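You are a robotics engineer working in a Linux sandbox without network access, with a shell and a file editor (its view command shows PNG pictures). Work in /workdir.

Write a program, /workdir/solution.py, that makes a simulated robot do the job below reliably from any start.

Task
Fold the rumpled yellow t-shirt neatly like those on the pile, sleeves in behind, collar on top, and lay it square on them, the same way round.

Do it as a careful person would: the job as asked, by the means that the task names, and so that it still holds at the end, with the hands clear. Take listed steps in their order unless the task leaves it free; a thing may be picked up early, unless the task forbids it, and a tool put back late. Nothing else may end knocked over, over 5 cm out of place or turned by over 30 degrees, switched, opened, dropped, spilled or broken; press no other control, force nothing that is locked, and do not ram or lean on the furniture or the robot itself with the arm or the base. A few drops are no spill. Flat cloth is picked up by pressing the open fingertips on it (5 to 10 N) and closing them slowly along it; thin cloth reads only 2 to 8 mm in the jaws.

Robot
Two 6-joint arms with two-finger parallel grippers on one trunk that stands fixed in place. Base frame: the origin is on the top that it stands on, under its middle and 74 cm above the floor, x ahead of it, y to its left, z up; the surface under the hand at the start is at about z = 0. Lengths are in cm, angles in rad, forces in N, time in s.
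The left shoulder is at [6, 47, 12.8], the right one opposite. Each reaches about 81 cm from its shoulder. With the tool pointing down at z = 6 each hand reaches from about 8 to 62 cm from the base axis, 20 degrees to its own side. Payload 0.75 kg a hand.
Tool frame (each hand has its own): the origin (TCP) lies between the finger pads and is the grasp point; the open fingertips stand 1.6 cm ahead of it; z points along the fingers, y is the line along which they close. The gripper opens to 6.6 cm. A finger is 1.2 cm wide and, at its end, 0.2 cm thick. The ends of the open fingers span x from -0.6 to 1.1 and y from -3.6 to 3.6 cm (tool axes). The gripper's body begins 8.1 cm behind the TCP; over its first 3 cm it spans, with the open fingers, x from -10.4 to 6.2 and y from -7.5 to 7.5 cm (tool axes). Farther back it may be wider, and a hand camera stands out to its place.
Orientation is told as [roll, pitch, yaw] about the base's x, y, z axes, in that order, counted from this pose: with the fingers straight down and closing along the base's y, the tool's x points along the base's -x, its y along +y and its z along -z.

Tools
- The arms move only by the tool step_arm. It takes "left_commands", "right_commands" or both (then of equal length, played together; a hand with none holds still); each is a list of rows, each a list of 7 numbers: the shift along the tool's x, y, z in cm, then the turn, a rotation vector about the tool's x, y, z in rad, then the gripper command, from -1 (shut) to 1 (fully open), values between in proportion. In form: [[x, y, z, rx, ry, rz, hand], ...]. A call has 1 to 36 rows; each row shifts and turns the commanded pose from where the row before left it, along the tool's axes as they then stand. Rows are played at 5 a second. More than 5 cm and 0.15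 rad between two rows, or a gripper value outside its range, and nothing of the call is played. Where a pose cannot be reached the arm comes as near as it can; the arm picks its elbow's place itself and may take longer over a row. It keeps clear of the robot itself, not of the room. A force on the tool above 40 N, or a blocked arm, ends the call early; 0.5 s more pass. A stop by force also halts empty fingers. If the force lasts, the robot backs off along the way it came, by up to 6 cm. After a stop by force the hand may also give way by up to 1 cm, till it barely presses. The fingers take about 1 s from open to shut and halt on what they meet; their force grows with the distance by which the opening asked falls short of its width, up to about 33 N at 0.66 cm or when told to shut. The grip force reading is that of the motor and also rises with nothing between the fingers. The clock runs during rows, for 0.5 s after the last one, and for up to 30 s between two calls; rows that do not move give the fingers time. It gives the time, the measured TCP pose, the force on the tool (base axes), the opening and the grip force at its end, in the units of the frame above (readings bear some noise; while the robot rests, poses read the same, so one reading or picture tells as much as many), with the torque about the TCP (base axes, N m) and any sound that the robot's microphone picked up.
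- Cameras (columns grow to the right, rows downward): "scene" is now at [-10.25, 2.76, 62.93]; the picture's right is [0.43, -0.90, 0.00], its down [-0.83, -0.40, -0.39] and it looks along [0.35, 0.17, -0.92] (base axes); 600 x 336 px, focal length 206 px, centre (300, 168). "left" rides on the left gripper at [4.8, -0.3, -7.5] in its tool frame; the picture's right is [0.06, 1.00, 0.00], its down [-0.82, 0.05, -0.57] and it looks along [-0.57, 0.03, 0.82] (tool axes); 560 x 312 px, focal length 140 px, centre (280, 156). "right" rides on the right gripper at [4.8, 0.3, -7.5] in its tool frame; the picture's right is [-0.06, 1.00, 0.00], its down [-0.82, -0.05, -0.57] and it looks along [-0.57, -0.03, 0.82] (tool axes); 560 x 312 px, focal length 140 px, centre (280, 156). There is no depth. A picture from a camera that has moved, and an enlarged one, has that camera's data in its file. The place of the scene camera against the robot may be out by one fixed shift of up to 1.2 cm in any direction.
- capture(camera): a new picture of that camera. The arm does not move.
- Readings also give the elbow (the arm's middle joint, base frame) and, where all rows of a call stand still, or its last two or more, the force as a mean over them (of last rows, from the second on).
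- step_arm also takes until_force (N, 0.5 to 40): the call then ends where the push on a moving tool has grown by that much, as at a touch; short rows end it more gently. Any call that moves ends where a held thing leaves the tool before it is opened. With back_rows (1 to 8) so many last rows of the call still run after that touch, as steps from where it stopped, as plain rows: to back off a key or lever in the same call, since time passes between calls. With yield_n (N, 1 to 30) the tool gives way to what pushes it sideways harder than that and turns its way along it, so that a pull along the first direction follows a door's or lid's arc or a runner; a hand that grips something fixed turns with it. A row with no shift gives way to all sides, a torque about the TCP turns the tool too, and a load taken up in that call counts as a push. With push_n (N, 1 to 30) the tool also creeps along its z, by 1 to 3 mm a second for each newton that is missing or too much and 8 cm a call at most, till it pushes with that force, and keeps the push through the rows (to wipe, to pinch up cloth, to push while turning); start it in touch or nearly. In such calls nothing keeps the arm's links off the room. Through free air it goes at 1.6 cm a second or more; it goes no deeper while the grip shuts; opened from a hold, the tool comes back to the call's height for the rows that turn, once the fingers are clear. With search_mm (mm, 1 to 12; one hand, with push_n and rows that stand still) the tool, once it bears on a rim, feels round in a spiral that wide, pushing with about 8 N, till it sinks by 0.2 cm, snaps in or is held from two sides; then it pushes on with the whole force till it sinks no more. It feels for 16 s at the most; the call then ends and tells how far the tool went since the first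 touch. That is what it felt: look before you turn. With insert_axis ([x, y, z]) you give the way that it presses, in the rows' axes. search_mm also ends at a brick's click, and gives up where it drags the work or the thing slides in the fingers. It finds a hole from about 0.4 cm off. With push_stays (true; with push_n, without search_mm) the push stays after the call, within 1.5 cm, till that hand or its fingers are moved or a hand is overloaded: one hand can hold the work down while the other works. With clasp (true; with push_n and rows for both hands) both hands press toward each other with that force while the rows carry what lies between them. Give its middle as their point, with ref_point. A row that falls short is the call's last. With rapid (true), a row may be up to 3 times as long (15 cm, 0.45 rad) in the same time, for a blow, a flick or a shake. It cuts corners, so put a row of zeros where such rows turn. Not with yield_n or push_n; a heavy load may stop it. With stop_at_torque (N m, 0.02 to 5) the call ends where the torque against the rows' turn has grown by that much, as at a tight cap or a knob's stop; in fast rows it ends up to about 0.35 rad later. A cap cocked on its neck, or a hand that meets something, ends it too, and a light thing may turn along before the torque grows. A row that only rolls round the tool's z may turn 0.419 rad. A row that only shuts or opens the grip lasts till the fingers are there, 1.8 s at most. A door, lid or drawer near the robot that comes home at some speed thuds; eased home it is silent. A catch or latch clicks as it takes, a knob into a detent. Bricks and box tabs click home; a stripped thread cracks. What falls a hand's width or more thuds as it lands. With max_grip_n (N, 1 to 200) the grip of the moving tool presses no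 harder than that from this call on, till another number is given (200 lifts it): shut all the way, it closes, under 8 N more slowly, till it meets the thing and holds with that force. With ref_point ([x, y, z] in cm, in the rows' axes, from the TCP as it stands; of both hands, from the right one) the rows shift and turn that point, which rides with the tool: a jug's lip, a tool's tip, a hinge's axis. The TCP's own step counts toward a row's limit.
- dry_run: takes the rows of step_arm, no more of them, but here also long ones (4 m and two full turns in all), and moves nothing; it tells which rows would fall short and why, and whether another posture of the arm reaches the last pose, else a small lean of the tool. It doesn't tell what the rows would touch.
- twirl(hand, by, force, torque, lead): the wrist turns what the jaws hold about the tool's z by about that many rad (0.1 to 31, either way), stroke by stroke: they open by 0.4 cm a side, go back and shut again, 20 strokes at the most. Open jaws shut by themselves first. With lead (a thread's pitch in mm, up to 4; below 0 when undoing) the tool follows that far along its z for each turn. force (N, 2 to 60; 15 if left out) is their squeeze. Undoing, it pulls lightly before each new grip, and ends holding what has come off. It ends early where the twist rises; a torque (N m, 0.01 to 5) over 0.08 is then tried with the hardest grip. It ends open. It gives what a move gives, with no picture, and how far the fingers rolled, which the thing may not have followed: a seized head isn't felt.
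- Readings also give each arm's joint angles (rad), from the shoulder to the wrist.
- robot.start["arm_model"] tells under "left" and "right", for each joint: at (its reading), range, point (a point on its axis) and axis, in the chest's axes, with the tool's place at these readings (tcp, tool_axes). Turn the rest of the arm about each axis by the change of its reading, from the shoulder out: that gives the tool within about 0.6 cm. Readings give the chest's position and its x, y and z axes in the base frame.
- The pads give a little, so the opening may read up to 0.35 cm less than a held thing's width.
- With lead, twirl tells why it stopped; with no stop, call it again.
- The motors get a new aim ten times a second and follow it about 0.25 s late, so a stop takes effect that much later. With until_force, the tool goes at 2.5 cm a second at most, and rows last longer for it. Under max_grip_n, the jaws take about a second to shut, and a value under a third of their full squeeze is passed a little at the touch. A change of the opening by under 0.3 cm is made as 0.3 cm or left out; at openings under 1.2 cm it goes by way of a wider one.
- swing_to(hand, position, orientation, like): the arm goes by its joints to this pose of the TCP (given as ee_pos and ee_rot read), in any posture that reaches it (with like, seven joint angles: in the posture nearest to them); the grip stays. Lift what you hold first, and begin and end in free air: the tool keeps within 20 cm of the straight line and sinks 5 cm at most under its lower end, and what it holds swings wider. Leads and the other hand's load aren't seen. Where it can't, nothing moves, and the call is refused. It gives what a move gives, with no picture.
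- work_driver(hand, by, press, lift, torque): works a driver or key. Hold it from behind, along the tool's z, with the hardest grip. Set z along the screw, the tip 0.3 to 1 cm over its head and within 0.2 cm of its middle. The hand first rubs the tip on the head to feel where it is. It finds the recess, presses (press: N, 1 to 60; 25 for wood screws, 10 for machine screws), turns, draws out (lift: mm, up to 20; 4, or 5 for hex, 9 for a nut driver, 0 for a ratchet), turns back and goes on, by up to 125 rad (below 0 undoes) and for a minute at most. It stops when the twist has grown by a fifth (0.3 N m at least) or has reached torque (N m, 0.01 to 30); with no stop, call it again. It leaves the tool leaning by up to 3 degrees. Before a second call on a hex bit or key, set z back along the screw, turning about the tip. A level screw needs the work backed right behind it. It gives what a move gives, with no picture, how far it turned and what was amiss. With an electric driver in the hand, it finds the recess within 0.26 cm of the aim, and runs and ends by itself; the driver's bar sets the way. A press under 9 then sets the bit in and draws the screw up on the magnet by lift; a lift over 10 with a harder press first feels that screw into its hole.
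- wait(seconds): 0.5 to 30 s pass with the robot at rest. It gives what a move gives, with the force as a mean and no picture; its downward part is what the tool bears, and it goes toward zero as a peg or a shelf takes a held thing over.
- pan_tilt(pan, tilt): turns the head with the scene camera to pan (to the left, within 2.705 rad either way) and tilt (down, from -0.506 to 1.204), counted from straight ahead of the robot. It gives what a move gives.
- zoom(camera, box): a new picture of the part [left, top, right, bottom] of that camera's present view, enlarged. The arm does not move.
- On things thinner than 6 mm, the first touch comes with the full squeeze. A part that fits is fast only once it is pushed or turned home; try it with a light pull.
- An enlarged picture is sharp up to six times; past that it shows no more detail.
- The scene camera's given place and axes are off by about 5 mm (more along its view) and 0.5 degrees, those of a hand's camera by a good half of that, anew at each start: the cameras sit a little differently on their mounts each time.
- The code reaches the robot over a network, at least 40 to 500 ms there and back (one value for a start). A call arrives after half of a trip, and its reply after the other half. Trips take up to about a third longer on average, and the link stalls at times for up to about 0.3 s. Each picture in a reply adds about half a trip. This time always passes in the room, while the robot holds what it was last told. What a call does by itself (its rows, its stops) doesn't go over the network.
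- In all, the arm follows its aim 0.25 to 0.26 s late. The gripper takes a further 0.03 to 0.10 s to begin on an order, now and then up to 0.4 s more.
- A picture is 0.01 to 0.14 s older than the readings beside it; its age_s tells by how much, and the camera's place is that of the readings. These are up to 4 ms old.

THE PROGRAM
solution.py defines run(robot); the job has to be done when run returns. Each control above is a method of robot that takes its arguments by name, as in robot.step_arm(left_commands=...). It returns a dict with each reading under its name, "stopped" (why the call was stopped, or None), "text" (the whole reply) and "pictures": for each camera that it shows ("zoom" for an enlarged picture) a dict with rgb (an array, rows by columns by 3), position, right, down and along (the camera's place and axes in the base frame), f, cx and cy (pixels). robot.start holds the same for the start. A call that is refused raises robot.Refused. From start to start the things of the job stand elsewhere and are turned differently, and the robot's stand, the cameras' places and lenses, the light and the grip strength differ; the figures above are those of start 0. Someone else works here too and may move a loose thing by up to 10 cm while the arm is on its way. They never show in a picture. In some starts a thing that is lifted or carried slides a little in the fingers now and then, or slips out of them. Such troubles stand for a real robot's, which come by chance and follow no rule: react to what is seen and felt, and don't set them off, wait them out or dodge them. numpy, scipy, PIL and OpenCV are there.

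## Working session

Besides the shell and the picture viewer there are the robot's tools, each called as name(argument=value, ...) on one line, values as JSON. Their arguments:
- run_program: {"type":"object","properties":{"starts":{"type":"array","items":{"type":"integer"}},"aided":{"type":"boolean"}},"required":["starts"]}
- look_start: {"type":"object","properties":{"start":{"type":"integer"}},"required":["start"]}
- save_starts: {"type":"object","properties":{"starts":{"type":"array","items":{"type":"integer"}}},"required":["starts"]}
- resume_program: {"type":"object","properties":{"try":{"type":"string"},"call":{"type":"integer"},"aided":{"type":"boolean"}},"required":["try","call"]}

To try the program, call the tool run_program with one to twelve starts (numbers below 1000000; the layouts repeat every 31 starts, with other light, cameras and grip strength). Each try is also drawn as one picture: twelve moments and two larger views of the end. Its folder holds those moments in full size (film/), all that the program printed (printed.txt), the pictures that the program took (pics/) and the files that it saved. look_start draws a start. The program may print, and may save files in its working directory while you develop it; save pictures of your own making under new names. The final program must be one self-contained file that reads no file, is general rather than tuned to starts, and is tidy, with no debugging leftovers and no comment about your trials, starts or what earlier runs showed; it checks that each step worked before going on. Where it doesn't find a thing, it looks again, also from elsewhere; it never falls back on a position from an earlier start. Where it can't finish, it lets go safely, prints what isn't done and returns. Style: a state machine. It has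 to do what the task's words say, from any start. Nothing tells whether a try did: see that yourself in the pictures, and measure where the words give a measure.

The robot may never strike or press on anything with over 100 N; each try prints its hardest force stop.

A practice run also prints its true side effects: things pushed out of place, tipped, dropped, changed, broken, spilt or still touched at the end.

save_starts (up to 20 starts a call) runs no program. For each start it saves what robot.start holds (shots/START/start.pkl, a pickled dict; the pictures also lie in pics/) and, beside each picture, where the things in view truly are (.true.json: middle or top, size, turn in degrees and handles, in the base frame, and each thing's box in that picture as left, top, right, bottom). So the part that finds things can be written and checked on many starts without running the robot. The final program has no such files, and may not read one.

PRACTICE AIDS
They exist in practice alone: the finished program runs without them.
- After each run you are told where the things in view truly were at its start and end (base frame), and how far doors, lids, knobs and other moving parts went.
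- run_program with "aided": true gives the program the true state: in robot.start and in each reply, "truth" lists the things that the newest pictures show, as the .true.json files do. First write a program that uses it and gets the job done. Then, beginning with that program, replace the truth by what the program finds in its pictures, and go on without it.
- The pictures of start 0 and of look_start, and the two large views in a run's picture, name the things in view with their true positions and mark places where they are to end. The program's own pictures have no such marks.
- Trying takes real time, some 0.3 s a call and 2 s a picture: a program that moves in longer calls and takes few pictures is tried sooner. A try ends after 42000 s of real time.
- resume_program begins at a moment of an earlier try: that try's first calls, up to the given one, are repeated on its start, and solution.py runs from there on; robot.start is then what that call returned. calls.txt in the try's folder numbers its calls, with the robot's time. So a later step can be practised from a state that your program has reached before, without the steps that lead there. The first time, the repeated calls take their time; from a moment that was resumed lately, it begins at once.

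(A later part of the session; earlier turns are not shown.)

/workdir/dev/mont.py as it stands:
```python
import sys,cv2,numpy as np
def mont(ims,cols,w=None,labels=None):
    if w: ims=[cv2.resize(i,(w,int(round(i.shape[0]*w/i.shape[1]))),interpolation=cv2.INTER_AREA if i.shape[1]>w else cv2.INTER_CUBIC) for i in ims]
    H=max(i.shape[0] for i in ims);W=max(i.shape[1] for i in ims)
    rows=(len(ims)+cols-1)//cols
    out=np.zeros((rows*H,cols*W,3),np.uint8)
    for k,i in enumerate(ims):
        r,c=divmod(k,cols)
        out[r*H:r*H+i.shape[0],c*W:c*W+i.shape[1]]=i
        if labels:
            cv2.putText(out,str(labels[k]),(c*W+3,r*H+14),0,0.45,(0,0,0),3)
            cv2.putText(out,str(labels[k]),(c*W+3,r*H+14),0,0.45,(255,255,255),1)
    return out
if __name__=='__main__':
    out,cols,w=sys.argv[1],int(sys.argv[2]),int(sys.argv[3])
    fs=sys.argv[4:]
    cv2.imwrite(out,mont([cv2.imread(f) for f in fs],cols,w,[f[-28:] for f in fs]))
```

```bash
cd /workdir && for s in 25 9 24 4 5 14 30 21 19; do echo "== $s"; grep -h 'look area' runs/015_start$s/log.txt | grep folded | cut -c1-230; done; cat dev/sheet.py dev/looks.py dev/piles.py
```

```text
== 25
[34] 58s/2681 look area 1063 print 46 collar 0.08 hems [11.3, 23.0] | folded () len 35.8 top 2.0 hem(r 8.27 s 0.18) side-1(18.5..5.6 r 0.08 b 0.2) side1(34.1..-2.7 r 1.85 b 2.1) print [ -3.1 -13.5] wr 31
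[49] 88s/3706 look area 1389 print 61 collar 0.16 hems [0.6, 8.3] | folded () len 42.5 top 1.1 hem(r 0.08 s -0.00) side-1(16.0..15.7 r 0.07 b 0.2) side1(15.3..15.8 r 0.07 b 0.1) print [  0.1 -14.1] wr 4
[74] 136s/5971 look area 1153 print 62 | folded (-1,) len 42.6 top 1.0 hem(r 0.05 s -0.00) side-1(9.7..9.6 r 0.12 b 0.3) side1(15.4..15.3 r 0.06 b 0.1) print [  0.4 -13.5] wr 40
[87] 160s/6647 look area 843 print 64 | folded (-1, 1) len 42.8 top 1.0 hem(r 0.15 s -0.01) side-1(9.6..10.2 r 0.07 b 0.1) side1(9.5..10.2 r 0.14 b 0.4) print [  0.1 -13.6] wr 11
[123] 210s/7835 look area 471 print 51 | folded (-1, 1) len 21.7 top -0.2 hem(r 0.18 s 0.35) side-1(13.0..10.1 r 1.02 b 2.0) side1(12.5..9.5 r 0.56 b 0.4) print [  1.  -14.4] wr 22
== 9
[63] 109s/4868 look area 1292 print 62 collar 0.18 hems [3.5, 27.8] | folded () len 42.6 top 1.0 hem(r 0.67 s 0.04) side-1(16.2..14.7 r 0.10 b 0.1) side1(4.1..16.9 r 0.24 b 0.1) print [ -0.3 -14.2] wr 15
[78] 138s/5844 look area 1209 print 63 | folded (-1,) len 42.6 top 1.5 hem(r 0.12 s 0.05) side-1(9.7..13.9 r 0.17 b 0.4) side1(15.1..15.3 r 0.17 b 0.1) print [ -0.7 -14. ] wr 88
[91] 161s/6463 look area 820 print 62 | folded (-1, 1) len 42.9 top 1.9 hem(r 0.24 s 0.17) side-1(8.5..10.2 r 0.10 b 0.2) side1(8.9..10.6 r 0.37 b 0.7) print [  0.2 -13.2] wr 56
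[128] 207s/7696 look area 457 print 61 | folded (-1, 1) len 20.4 top 1.5 hem(r 0.16 s -0.01) side-1(13.3..9.0 r 0.19 b 0.5) side1(10.4..6.3 r 0.14 b 0.2) print [ -2.  -14.3] wr 16
== 24
== 4
== 5
[55] 99s/4881 look area 1360 print 61 collar 0.22 hems [0.5, 26.3] | folded () len 42.3 top 1.2 hem(r 0.17 s -0.00) side-1(17.5..15.1 r 0.07 b 0.1) side1(14.2..15.7 r 0.10 b 0.2) print [  0.2 -14. ] wr 22
[69] 129s/6082 look area 1126 print 65 | folded (1,) len 43.1 top 1.3 hem(r 0.13 s 0.00) side-1(16.9..15.0 r 0.04 b 0.1) side1(8.3..9.3 r 0.15 b 0.5) print [  0.2 -13.8] wr 23
[82] 154s/6721 look area 790 print 62 | folded (1, -1) len 43.0 top 1.2 hem(r 0.13 s -0.01) side-1(9.6..10.1 r 0.38 b 0.9) side1(8.0..8.5 r 0.15 b 0.4) print [  0.7 -13.5] wr 44
[113] 201s/7864 look area 406 print 60 | folded (1, -1) len 21.8 top -0.7 hem(r 0.11 s -0.05) side-1(13.1..15.1 r 0.16 b 0.2) side1(7.2..9.2 r 0.17 b 0.3) print [ -2.3 -14.2] wr 9
== 14
[60] 104s/4105 look area 1216 print 55 collar 0.21 hems [4.8, 7.0] | folded () len 38.0 top 1.0 hem(r 0.41 s -0.06) side-1(15.4..14.7 r 0.50 b 1.5) side1(16.6..14.2 r 0.19 b 0.5) print [ -0.5 -13.7] wr 81
[74] 131s/5228 look area 1339 print 59 collar 0.32 hems [1.0, 17.5] | folded () len 42.7 top 1.3 hem(r 0.18 s -0.04) side-1(15.6..15.2 r 0.07 b 0.2) side1(16.1..15.1 r 0.09 b 0.3) print [ -0.4 -13.3] wr 64
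== 30
[49] 97s/4182 look area 1404 print 55 collar 0.20 hems [0.9, 17.3] | folded () len 42.4 top 1.2 hem(r 0.22 s 0.01) side-1(17.4..15.3 r 0.16 b 0.2) side1(14.3..15.9 r 0.07 b 0.1) print [  0.2 -13.7] wr 26
[63] 129s/5442 look area 1168 print 60 | folded (1,) len 42.9 top 1.8 hem(r 0.16 s -0.03) side-1(17.4..15.0 r 0.10 b 0.1) side1(8.7..11.5 r 0.09 b 0.3) print [  0.5 -12.5] wr 9
[76] 157s/6307 look area 812 print 58 | folded (1, -1) len 41.9 top 2.3 hem(r 0.39 s 0.06) side-1(11.6..11.7 r 0.18 b 0.6) side1(7.2..7.3 r 0.10 b 0.3) print [ -0.8 -11.7] wr 40
[109] 214s/7925 look area 425 print 52 | folded (1, -1) len 21.8 top -0.5 hem(r 0.03 s -0.11) side-1(10.9..8.4 r 0.28 b 0.5) side1(12.0..9.6 r 0.59 b 0.8) print [  0.8 -14.4] wr 27
== 21
[48] 89s/3647 look area 1386 print 57 collar 0.17 hems [0.9, 16.2] | folded () len 42.0 top 1.4 hem(r 0.15 s 0.01) side-1(16.1..15.1 r 0.09 b 0.2) side1(15.5..15.2 r 0.06 b 0.1) print [ -0.7 -13.4] wr 7
[62] 120s/4903 look area 1166 print 57 | folded (1,) len 43.1 top 1.0 hem(r 0.07 s -0.01) side-1(17.8..14.9 r 0.19 b 0.5) side1(11.1..9.1 r 0.11 b 0.1) print [ -0.4 -14. ] wr 2
[76] 147s/5734 look area 807 print 51 | folded (1, -1) len 41.1 top 1.4 hem(r 0.40 s 0.16) side-1(8.5..8.3 r 0.36 b 0.8) side1(11.6..11.3 r 0.35 b 0.3) print [  0.4 -13.2] wr 31
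[109] 198s/7641 look area 409 print 53 | folded (1, -1) len 19.9 top 0.4 hem(r 0.10 s 0.09) side-1(10.5..7.7 r 0.46 b 0.5) side1(12.7..9.9 r 0.28 b 0.2) print [  0.1 -14.4] wr 4
== 19
[49] 93s/4002 look area 1366 print 57 collar 0.25 hems [0.2, 17.5] | folded () len 41.6 top 1.2 hem(r 0.05 s 0.02) side-1(16.7..15.6 r 0.10 b 0.2) side1(14.9..16.0 r 0.07 b 0.0) print [  0.5 -13.7] wr 30
[63] 123s/5204 look area 1121 print 58 | folded (1,) len 42.6 top 1.5 hem(r 0.14 s 0.05) side-1(15.9..15.2 r 0.14 b 0.1) side1(9.2..9.7 r 0.16 b 0.2) print [  0.7 -12.9] wr 0
[77] 151s/6015 look area 808 print 52 | folded (1, -1) len 41.7 top 1.2 hem(r 0.04 s 0.04) side-1(9.2..9.7 r 0.82 b 1.9) side1(9.5..10.0 r 0.14 b 0.2) print [  1.1 -12.1] wr 0
[96] 182s/6994 look area 433 print 55 | folded (1, -1) len 22.1 top 0.8 hem(r 0.14 s -0.12) side-1(11.8..10.6 r 0.13 b 0.2) side1(10.1..8.8 r 0.46 b 0.4) print [ -0.5 -14.4] wr 8
import sys,glob,cv2,numpy as np,re
sys.path.insert(0,'/workdir/dev')
from mont import mont
# sheet.py run starts(comma) regex cols width
run,starts,pat,cols,w=sys.argv[1],sys.argv[2].split(','),sys.argv[3],int(sys.argv[4]),int(sys.argv[5])
ims=[];lab=[]
for s in starts:
    for f in sorted(glob.glob(f'/workdir/runs/{run}_start{s}/d[0-9]*.png')):
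        n=f.split('/')[-1][1:-4]
        if re.search(pat,n): im=cv2.imread(f); ims.append(cv2.resize(im,(w,w),interpolation=cv2.INTER_AREA)); lab.append(f'{s}:{n}')
cv2.imwrite('/workdir/view/a.png',mont(ims,cols,None,lab)); print(len(ims))
import sys,glob,json,re,os; sys.path.insert(0,'/workdir/dev')
from sol import *
from mont import mont
def pic(f): d=json.load(open(f[:-4]+'.json')); d['rgb']=cv2.imread(f)[...,::-1].copy(); return d
class Replay:
    def capture(S,camera): return {'pictures':{'scene':S.scene}}
    def zoom(S,camera,box): return {'pictures':{'zoom':S.z}}
def looks(d):
    """(call, eyes) for each scene+zoom pair of a run"""
    m=re.search(r'cal (\[.*?\])',open(d+'/log.txt').read()); R=Replay(); e=Eyes(R)
    if m: e.correction=np.array(eval(m[1]))
    for f in sorted(glob.glob(d+'/pics/*_scene.png')):
        n=int(os.path.basename(f)[:3]); z=f'{d}/pics/{n+1:03d}_zoom.png'
        if not os.path.exists(z): continue
        R.scene,R.z=pic(f),pic(z); e.capture()
        if e.pile is None: e.find_pile(); e.table=Table(e.overview)
        yield n+1,e
import sys; sys.path.insert(0,'/workdir/dev')
from layouts import layout
PILES={}
for s in range(31):
    (c,yaw),far,box=layout(s); PILES[s]=(c[0],c[1],(yaw+90+180)%360-180)
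```

```bash
cd /workdir && python dev/sheet.py 015 25,9,24,4,5,14,30,21,19 'look_fold_in_half' 5 380 && echo ok
```

```text
6
ok
```

View /workdir/view/a.png

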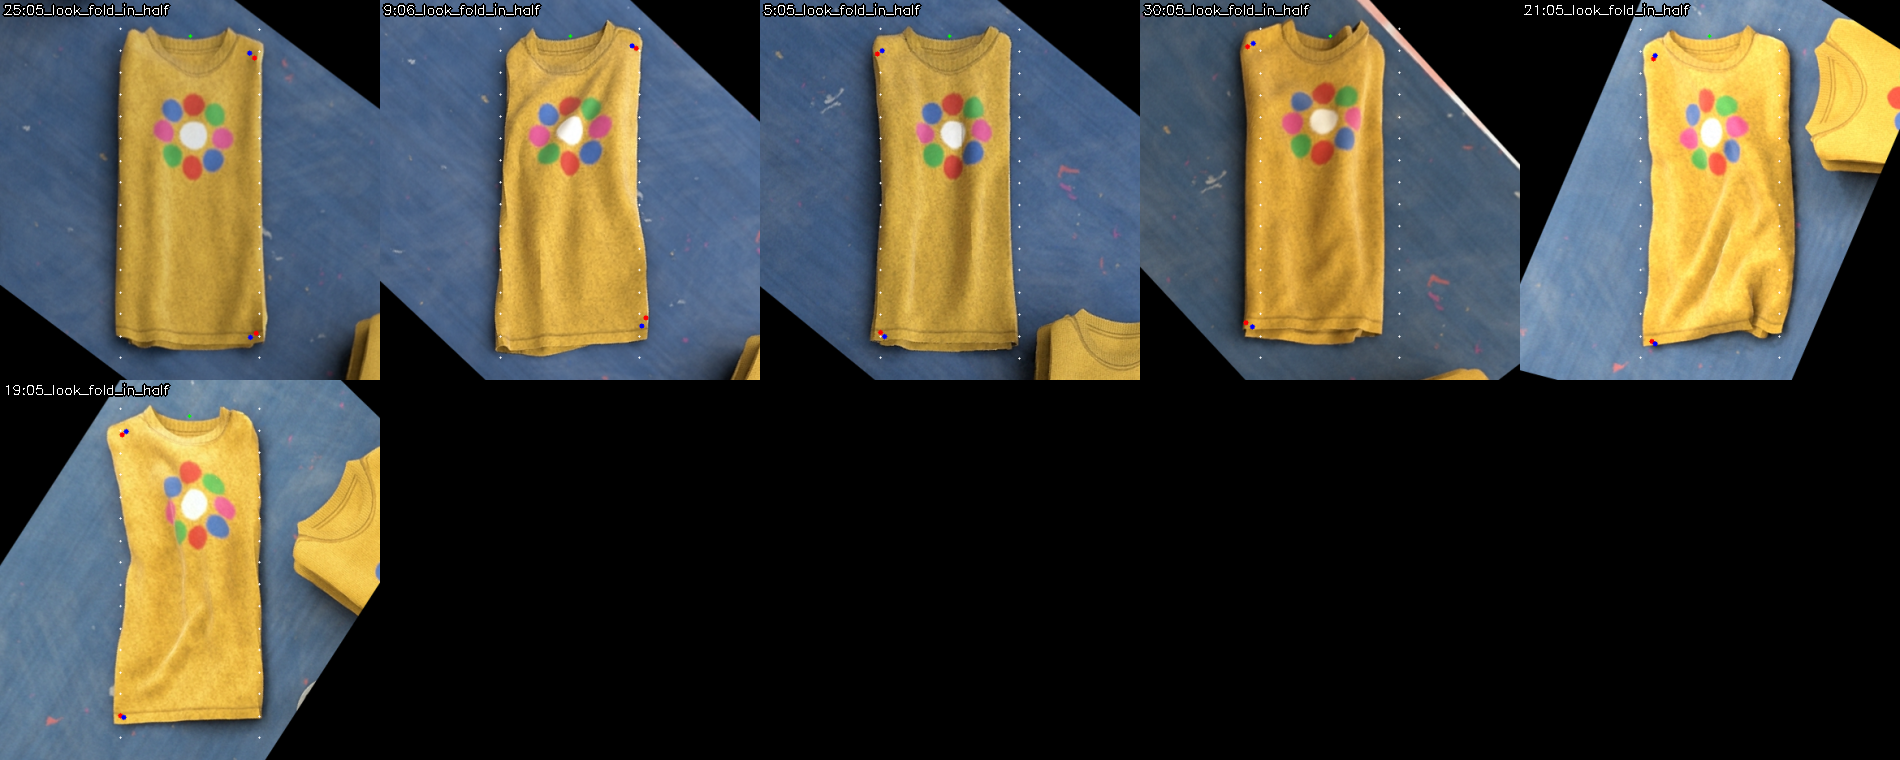

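```bash
cd /workdir && for s in 24 4 12 15 13 14 9; do echo "== $s"; grep -v 'carry\|strips\|press\|plan\|cal \|find_pile' runs/015_start$s/log.txt | cut -c1-200; done; grep -h 'find_pile' runs/015_*/log.txt runs/013_*/log.txt | sort | uniq -c | sort -rn | head; python dev/sheet.py 015 24,4,12,15,13,14,9 'look_(lay|shake|give|fold_first)' 8 240
```

```text
== 24
{'outer': 1.0, 'PACKET_OPENING': 5.0, 'roll': 0.12, 'sweep': (2.4, 3.0)}
[0] 0s/0 CALIBRATE
[12] 12s/46 look area 371 print 0 collar 0.31 hems []
[12] 12s/46 SHAKE_OUT
[35] 59s/2564 look area 641 print 0 collar 0.28 hems [21.5, 21.7]
[35] 59s/2564 LAY_BY_SHOULDERS
   SETBACK [50] 86s/3976 l [34.8 24.3  0.1] w0.29 q[ 0.7  0.1  2.2  0.   0.5 -0.1] | r [44.4  4.4 -0.2] w0.00 q[ 0.8  0.9  1.   0.4  0.8 -0.8]
lay_by_shoulders: the fingers did not catch the cloth
[51] 86s/3992 RECOVER
[60] 98s/4328 look area 643 print 0 collar 0.31 hems [14.2, 19.5]
[60] 98s/4328 LAY_BY_SHOULDERS
   SETBACK [75] 124s/5832 l [34.3 23.9  0.2] w0.25 q[ 0.7  0.1  2.2 -0.   0.5 -0. ] | r [44.8  4.1 -0.2] w0.00 q[ 0.8  0.9  1.   0.4  0.9 -0.8]
lay_by_shoulders: the fingers did not catch the cloth
[76] 124s/5848 RECOVER
[85] 137s/6118 look area 646 print 0 collar 0.30 hems [14.5, 19.3]
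[85] 137s/6118 GIVE_UP
Not done: the shirt does not lie neatly folded on the pile.
FINISHED [85] 137s/6118 setbacks 2
== 4
{'HALF_FOLD_RISE': [(25.5, 4), (27, 10), (29, 17.5)], 'HALF_FOLD_SLOPE': [(24, 17.7), (18, 17), (12.5, 14), (7.5, 10), (3.2, 5.5), (0, 1.5)], 'PACKET_OPENING': 5.8}
[0] 0s/0 CALIBRATE
[12] 11s/39 look area 359 print 0 collar 0.33 hems [53.9]
[12] 11s/39 SHAKE_OUT
[40] 65s/3002 look area 965 print 18 collar 0.23 hems [11.7, 25.8]
[40] 65s/3002 LAY_BY_SHOULDERS
   TEXT 44 stopped in row 4 (right hand): the held thing left the tool; the commanded pose is now the measured one
   SETBACK [44] 76s/3387 l [37.2 32.8 11.7] w0.25 q[ 0.3 -0.1  2.   0.2  1.1 -0.5] | r [45.8 10.1 10.1] w0.00 q[ 0.9  0.7  1.1  0.7  0.5 -0.8]
lay_by_shoulders: a move was stopped: stopped in row 4 (right hand): the held thing left the tool; the commanded pose is now the measured one
[45] 76s/3401 RECOVER
[54] 87s/3577 look area 914 print 20 collar 0.40 hems [10.4, 81.6]
[54] 87s/3577 SHAKE_OUT
[78] 132s/5722 look area 855 print 0 collar 0.46 hems [17.1]
[78] 132s/5722 GIVE_UP
Not done: the shirt does not lie neatly folded on the pile.
FINISHED [78] 132s/5722 setbacks 1
== 12
{'sweep': (2.4, 3.0), 'PACKET_OPENING': 3.6}
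[0] 0s/0 CALIBRATE
[12] 12s/41 look area 361 print 0 collar 0.28 hems [53.5]
[12] 12s/41 SHAKE_OUT
[35] 58s/2624 look area 938 print 12 collar 0.13 hems [12.1, 15.7]
[35] 58s/2624 LAY_BY_SHOULDERS
[50] 87s/3803 look area 1292 print 59 collar 0.13 hems [4.9, 19.1] | folded () len 42.4 top 1.2 hem(r 0.26 s 0.04) side-1(15.6..13.6 r 0.07 b 0.2) side1(16.5..13.4 r 0.08 b 0.2) print [  1.1 -14.2] wr
[50] 87s/3803 LAY_BY_SHOULDERS
[64] 115s/5039 look area 1300 print 59 collar 0.21 hems [3.1, 64.3] | folded () len 42.3 top 1.2 hem(r 0.23 s 0.04) side-1(17.3..13.8 r 0.06 b 0.1) side1(16.1..14.0 r 0.08 b 0.1) print [  1.2 -13.8] w
[64] 115s/5039 LAY_BY_HEM
[78] 143s/6166 look area 1403 print 61 collar 0.17 hems [1.9, 8.3] | folded () len 42.9 top 1.1 hem(r 0.09 s 0.02) side-1(16.3..15.1 r 0.11 b 0.1) side1(15.9..15.2 r 0.16 b 0.3) print [  1.2 -14.7] wr
[78] 143s/6166 GIVE_UP
Not done: the shirt does not lie neatly folded on the pile.
FINISHED [78] 143s/6166 setbacks 0
== 15
{'HALF_FOLD_RISE': [(25.5, 4), (27, 10), (29, 17.5)], 'HALF_FOLD_SLOPE': [(24, 17.7), (18, 17), (12.5, 14), (7.5, 10), (3.2, 5.5), (0, 1.5)], 'outer': 1.0, 'PACKET_OPENING': 5.0, 'roll': 0.12, 'sweep'
[0] 0s/0 CALIBRATE
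[12] 16s/55 look area 366 print 0 collar 0.35 hems [53.9]
[12] 16s/55 SHAKE_OUT
[35] 68s/2963 look area 1012 print 26 collar 0.10 hems [10.5, 20.9]
[35] 68s/2963 LAY_BY_SHOULDERS
[49] 100s/4260 look area 1300 print 57 collar 0.06 hems [0.7, 14.1] | folded () len 41.9 top 1.0 hem(r 0.17 s -0.06) side-1(14.8..15.0 r 0.08 b 0.2) side1(16.5..14.7 r 0.04 b 0.1) print [  0.2 -14.2] 
[49] 100s/4260 LAY_BY_SHOULDERS
[63] 133s/5771 look area 1290 print 60 collar 0.08 hems [1.1, 8.1] | folded () len 41.4 top 1.3 hem(r 0.21 s -0.03) side-1(17.5..14.5 r 0.14 b 0.3) side1(16.4..14.7 r 0.05 b 0.1) print [ -0.  -13.7] w
[63] 133s/5771 GIVE_UP
Not done: the shirt does not lie neatly folded on the pile.
FINISHED [63] 133s/5771 setbacks 0
== 13
{'outer': -0.3, 'PACKET_OPENING': 5.5}
[0] 0s/0 CALIBRATE
[12] 14s/60 look area 361 print 0 collar 0.33 hems [55.7]
[12] 14s/60 SHAKE_OUT
[35] 65s/3024 look area 942 print 17 collar 0.07 hems [10.7, 19.2]
[35] 65s/3024 LAY_BY_SHOULDERS
[50] 96s/4203 look area 1336 print 61 collar 0.21 hems [0.8, 38.0] | folded () len 42.3 top 1.1 hem(r 0.11 s -0.02) side-1(16.5..14.8 r 0.06 b 0.2) side1(16.1..14.9 r 0.08 b 0.1) print [ -0. -14.] wr 
[50] 96s/4203 LAY_BY_SHOULDERS
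[64] 127s/5712 look area 1308 print 60 collar 0.14 hems [1.7, 14.7] | folded () len 41.6 top 1.1 hem(r 0.10 s -0.04) side-1(16.8..14.1 r 0.12 b 0.2) side1(18.1..13.8 r 0.13 b 0.1) print [  0.2 -13.1] 
[64] 127s/5712 GIVE_UP
Not done: the shirt does not lie neatly folded on the pile.
FINISHED [64] 127s/5712 setbacks 0
== 14
{'outer': 1.0, 'PACKET_OPENING': 5.0, 'roll': 0.12}
[0] 0s/0 CALIBRATE
[12] 11s/40 look area 360 print 0 collar 0.35 hems [54.8]
[12] 11s/41 SHAKE_OUT
[35] 54s/2192 look area 963 print 2 collar 0.31 hems [5.8, 22.6]
[35] 54s/2192 LAY_BY_SHOULDERS
[48] 81s/3277 look area 1178 print 0 collar 0.33 hems [7.3, 9.6]
[48] 81s/3277 LAY_BY_HEM
[60] 104s/4105 look area 1216 print 55 collar 0.21 hems [4.8, 7.0] | folded () len 38.0 top 1.0 hem(r 0.41 s -0.06) side-1(15.4..14.7 r 0.50 b 1.5) side1(16.6..14.2 r 0.19 b 0.5) print [ -0.5 -13.7] w
[60] 104s/4105 LAY_BY_SHOULDERS
[74] 131s/5228 look area 1339 print 59 collar 0.32 hems [1.0, 17.5] | folded () len 42.7 top 1.3 hem(r 0.18 s -0.04) side-1(15.6..15.2 r 0.07 b 0.2) side1(16.1..15.1 r 0.09 b 0.3) print [ -0.4 -13.3] 
[74] 131s/5228 GIVE_UP
Not done: the shirt does not lie neatly folded on the pile.
FINISHED [74] 131s/5228 setbacks 0
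== 9
{'outer': -0.3}
[0] 0s/0 CALIBRATE
[12] 11s/40 look area 359 print 0 collar 0.30 hems [54.4]
[12] 11s/40 SHAKE_OUT
[34] 54s/2777 look area 915 print 0 collar 0.14 hems [12.4, 22.9]
[34] 54s/2777 LAY_BY_SHOULDERS
[50] 84s/3763 look area 1289 print 0 collar 0.16 hems [6.0, 21.6]
[50] 84s/3763 LAY_BY_SHOULDERS
[63] 109s/4868 look area 1292 print 62 collar 0.18 hems [3.5, 27.8] | folded () len 42.6 top 1.0 hem(r 0.67 s 0.04) side-1(16.2..14.7 r 0.10 b 0.1) side1(4.1..16.9 r 0.24 b 0.1) print [ -0.3 -14.2] wr
[63] 109s/4868 FOLD_FIRST_SIDE
     laid [73] 131s/5717 l err[ 0.2 -0.   0.2] w0.40 | r err[ 0.1  0.2 -0.1] w0.18
[78] 138s/5844 look area 1209 print 63 | folded (-1,) len 42.6 top 1.5 hem(r 0.12 s 0.05) side-1(9.7..13.9 r 0.17 b 0.4) side1(15.1..15.3 r 0.17 b 0.1) print [ -0.7 -14. ] wr 88
[78] 138s/5844 FOLD_SECOND_SIDE
     laid [86] 154s/6360 l err[ 0.3 -0.1 -0.2] w0.32 | r err[-0.2 -0.1 -0.5] w0.42
[91] 161s/6463 look area 820 print 62 | folded (-1, 1) len 42.9 top 1.9 hem(r 0.24 s 0.17) side-1(8.5..10.2 r 0.10 b 0.2) side1(8.9..10.6 r 0.37 b 0.7) print [  0.2 -13.2] wr 56
[91] 161s/6463 FOLD_IN_HALF
     laid [123] 200s/7647 l err[ 0.4 -0.   0.2] w0.36 | r err[0.4 0.  0.6] w0.28
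[128] 207s/7696 look area 457 print 61 | folded (-1, 1) len 20.4 top 1.5 hem(r 0.16 s -0.01) side-1(13.3..9.0 r 0.19 b 0.5) side1(10.4..6.3 r 0.14 b 0.2) print [ -2.  -14.3] wr 16
[128] 207s/7696 LAY_ON_PILE
     laid [168] 254s/8757 l err[ 0.1 -0.2  0.3] w0.42 | r err[0.4 0.4 0. ] w0.36
[170] 258s/8887 CHECK_PILE
   END pile [26.32, -23.29, 0.31] State.DONE
[173] 262s/8898 DONE
The shirt lies folded on the pile.
FINISHED [176] 267s/8911 setbacks 0
      3    find_pile err 0.32 shift 0.0
      1    find_pile err inf shift 0.0
      1    find_pile err 0.57 shift 0.0
      1    find_pile err 0.32 shift 0.5
      1    find_pile err 0.32 shift 0.1
      1    find_pile err 0.31 shift 0.0
      1    find_pile err 0.30 shift 0.8
      1    find_pile err 0.25 shift 0.5
      1    find_pile err 0.25 shift 0.0
      1    find_pile err 0.15 shift 0.6
31
```

View /workdir/view/a.png

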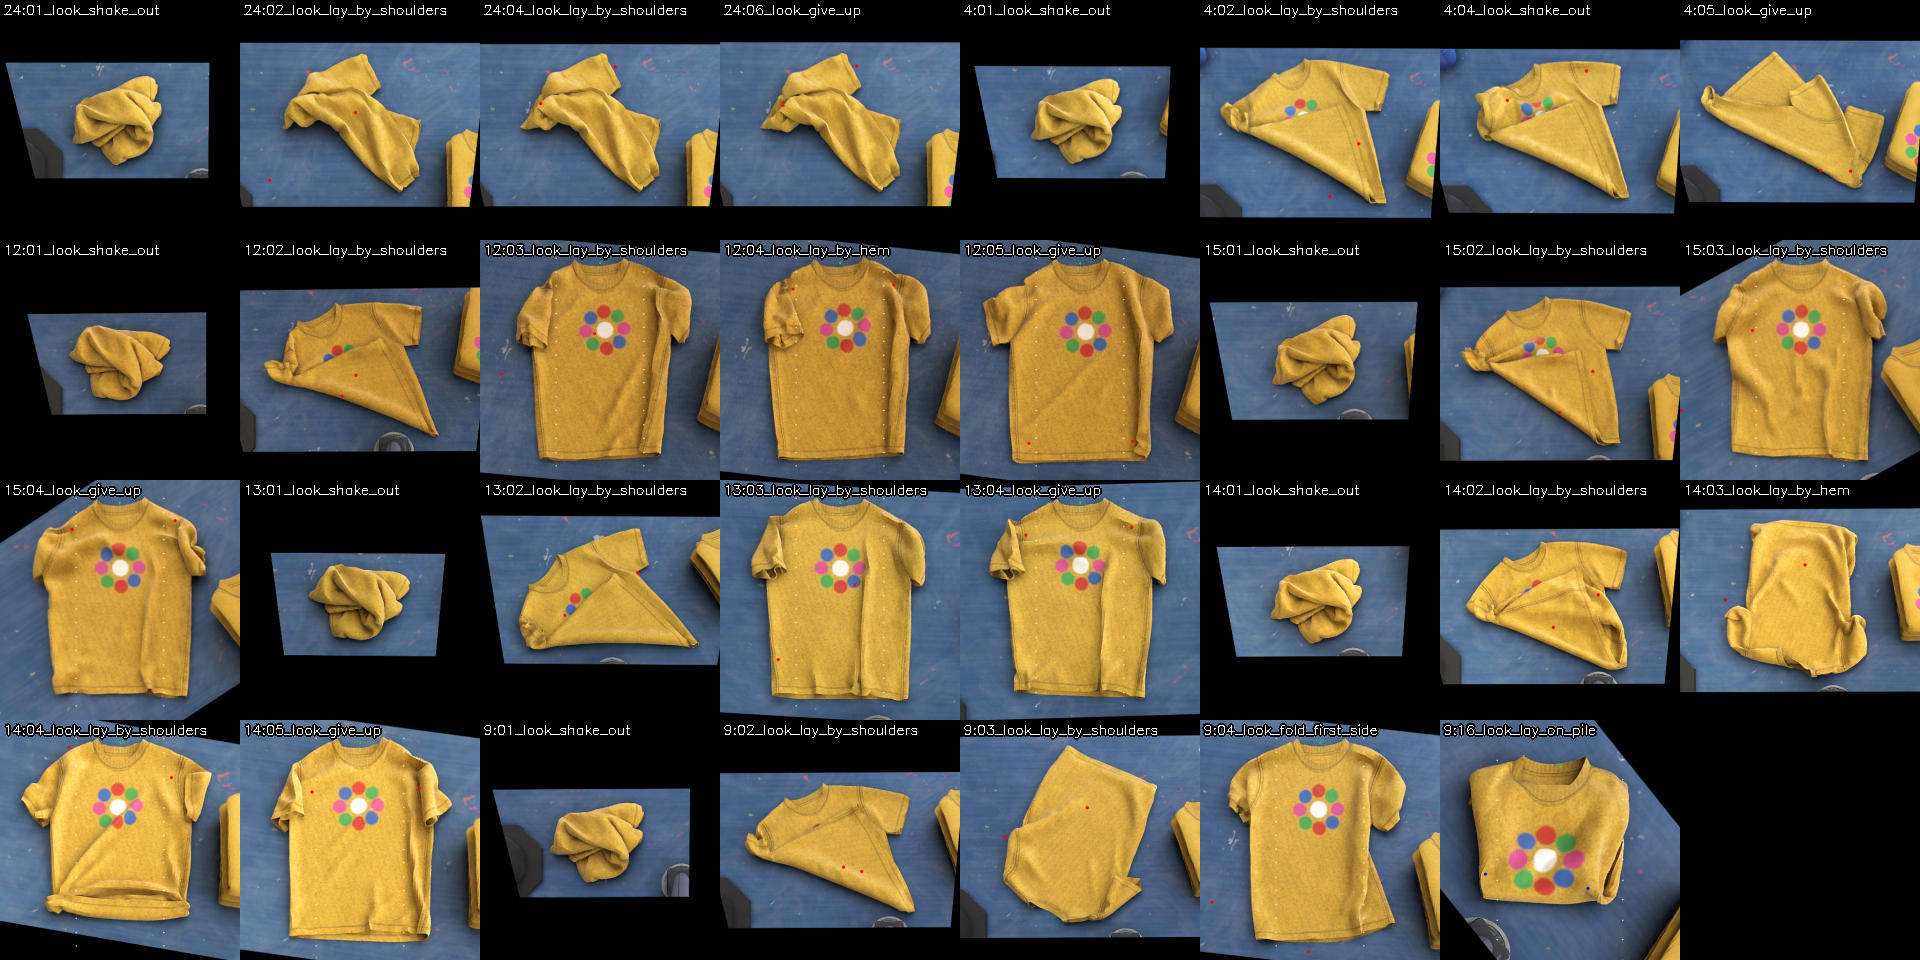

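```bash
cd /workdir && cat shots/25/pics/000_scene.true.json | python -c "
import json,sys
d=json.load(sys.stdin)
for t in (d if isinstance(d,list) else d.get('things',d)): print(json.dumps(t)[:900])"; ls runs | tr '\n' ' ' | cut -c1-1500; cat dev/ed.py; cp -r src old/src016
```

```text
{"name": "yellow t-shirt", "centre": [7.6, 15.0, 2.6], "corners": [[18.4, 6.9, 0.7], [9.8, 26.2, 0.8], [-3.9, 17.4, 0.5], [2.2, 6.5, 3.1]], "top_z": 7.3, "own_corners": [[9.4, 14.5, 0.1], [5.4, 19.9, 0.1], [2.9, 23.2, 0.5], [14.9, 8.4, 0.1]], "lies_open": 0.24, "neck": [6.3, 26.4, 0.1], "box": [296, 145, 391, 220]}
{"name": "folded yellow t-shirt", "centre": [24.6, -21.5, 5.2], "size": [18.9, 22.9, 2.1], "yaw": -68.0, "tilt": 0, "foot_top_z": [4.2, 6.2], "box": [454, 208, 558, 332]}
{"name": "folded yellow t-shirt", "centre": [25.0, -21.2, 3.1], "size": [18.9, 22.9, 2.1], "yaw": -67.0, "tilt": 0, "foot_top_z": [1.8, 4.3], "box": [447, 208, 511, 323]}
{"name": "folded yellow t-shirt", "centre": [24.7, -21.8, 1.0], "size": [18.9, 22.9, 2.1], "yaw": -69.0, "tilt": 0, "foot_top_z": [-0.2, 2.2], "box": [442, 213, 517, 329]}
{"name": "lunch box lid", "centre": [47.7, 56.9, 6.7], "handles": [[41.0, 55.5, 5.1]], "moves": "turns", "axis": [-0.21, 0.98, 0.0], "pivot": [54.9, 58.5, 4.5], "now": -0.0, "shut_open": [0.0, 105.0], "box": [324, 0, 393, 43]}
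{"name": "lunch box", "centre": [48.0, 57.0, 2.2], "size": [21.0, 13.8, 4.3], "yaw": -78.0, "tilt": 0, "foot_top_z": [0.0, 4.3], "box": [324, 16, 391, 51]}
{"name": "water bottle", "centre": [48.0, -85.0, 10.7], "size": [6.4, 6.4, 21.3], "yaw": -78.0, "tilt": 0, "foot_top_z": [0.0, 21.3]}
003_start0 004_start12 005_start12 005_start13 005_start14 005_start16 006_start0 006_start1 006_start10 006_start13 006_start18 006_start19 006_start2 006_start23 006_start25 006_start28 006_start30 006_start5 007_start12 007_start13 007_start14 007_start16 007_start17 007_start19 007_start2 007_start25 007_start30 007_start43 007_start44 007_start5 008_start12 009_start16 010_start0 010_start11 010_start14 010_start15 010_start2 010_start21 010_start24 010_start25 010_start28 010_start4 010_start5 010_start9 011_start12 011_start14 011_start15 011_start2 011_start21 011_start24 011_start25 011_start28 011_start30 011_start4 011_start5 011_start9 012_start0 012_start1 012_start10 012_start11 012_start16 012_start17 012_start18 012_start3 012_start30 013_start1 013_start14 013_start16 013_start18 013_start24 013_start25 013_start28 013_start3 013_start30 013_start4 013_start5 013_start9 014_start25 015_start12 015_start13 015_start14 015_start15 015_start19 015_start21 015_start24 015_start25 015_start30 015_start4 015_start5 015_start9 016_start19 016_start21 016_start25 016_start26 016_start27 016_start28 016_start29 016_start30 016_start5 016_start7 016_start8 016_start9 fake_start0 fake_start1 fake_start10 fake_start13 fake_start18 fake_start19 fake_start2 fake_start23 fake_start25 fake_start28 fake_start30 fake_start5 
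def sub(path,a,b,cnt=1):
    s=open('/workdir/'+path).read(); assert a in s,(path,a); open('/workdir/'+path,'w').write(s.replace(a,b,cnt))
def between(path,a,b,new):
    s=open('/workdir/'+path).read(); i=s.index(a); j=s.index(b,i) if b else len(s); open('/workdir/'+path,'w').write(s[:i]+new+s[j:])
```

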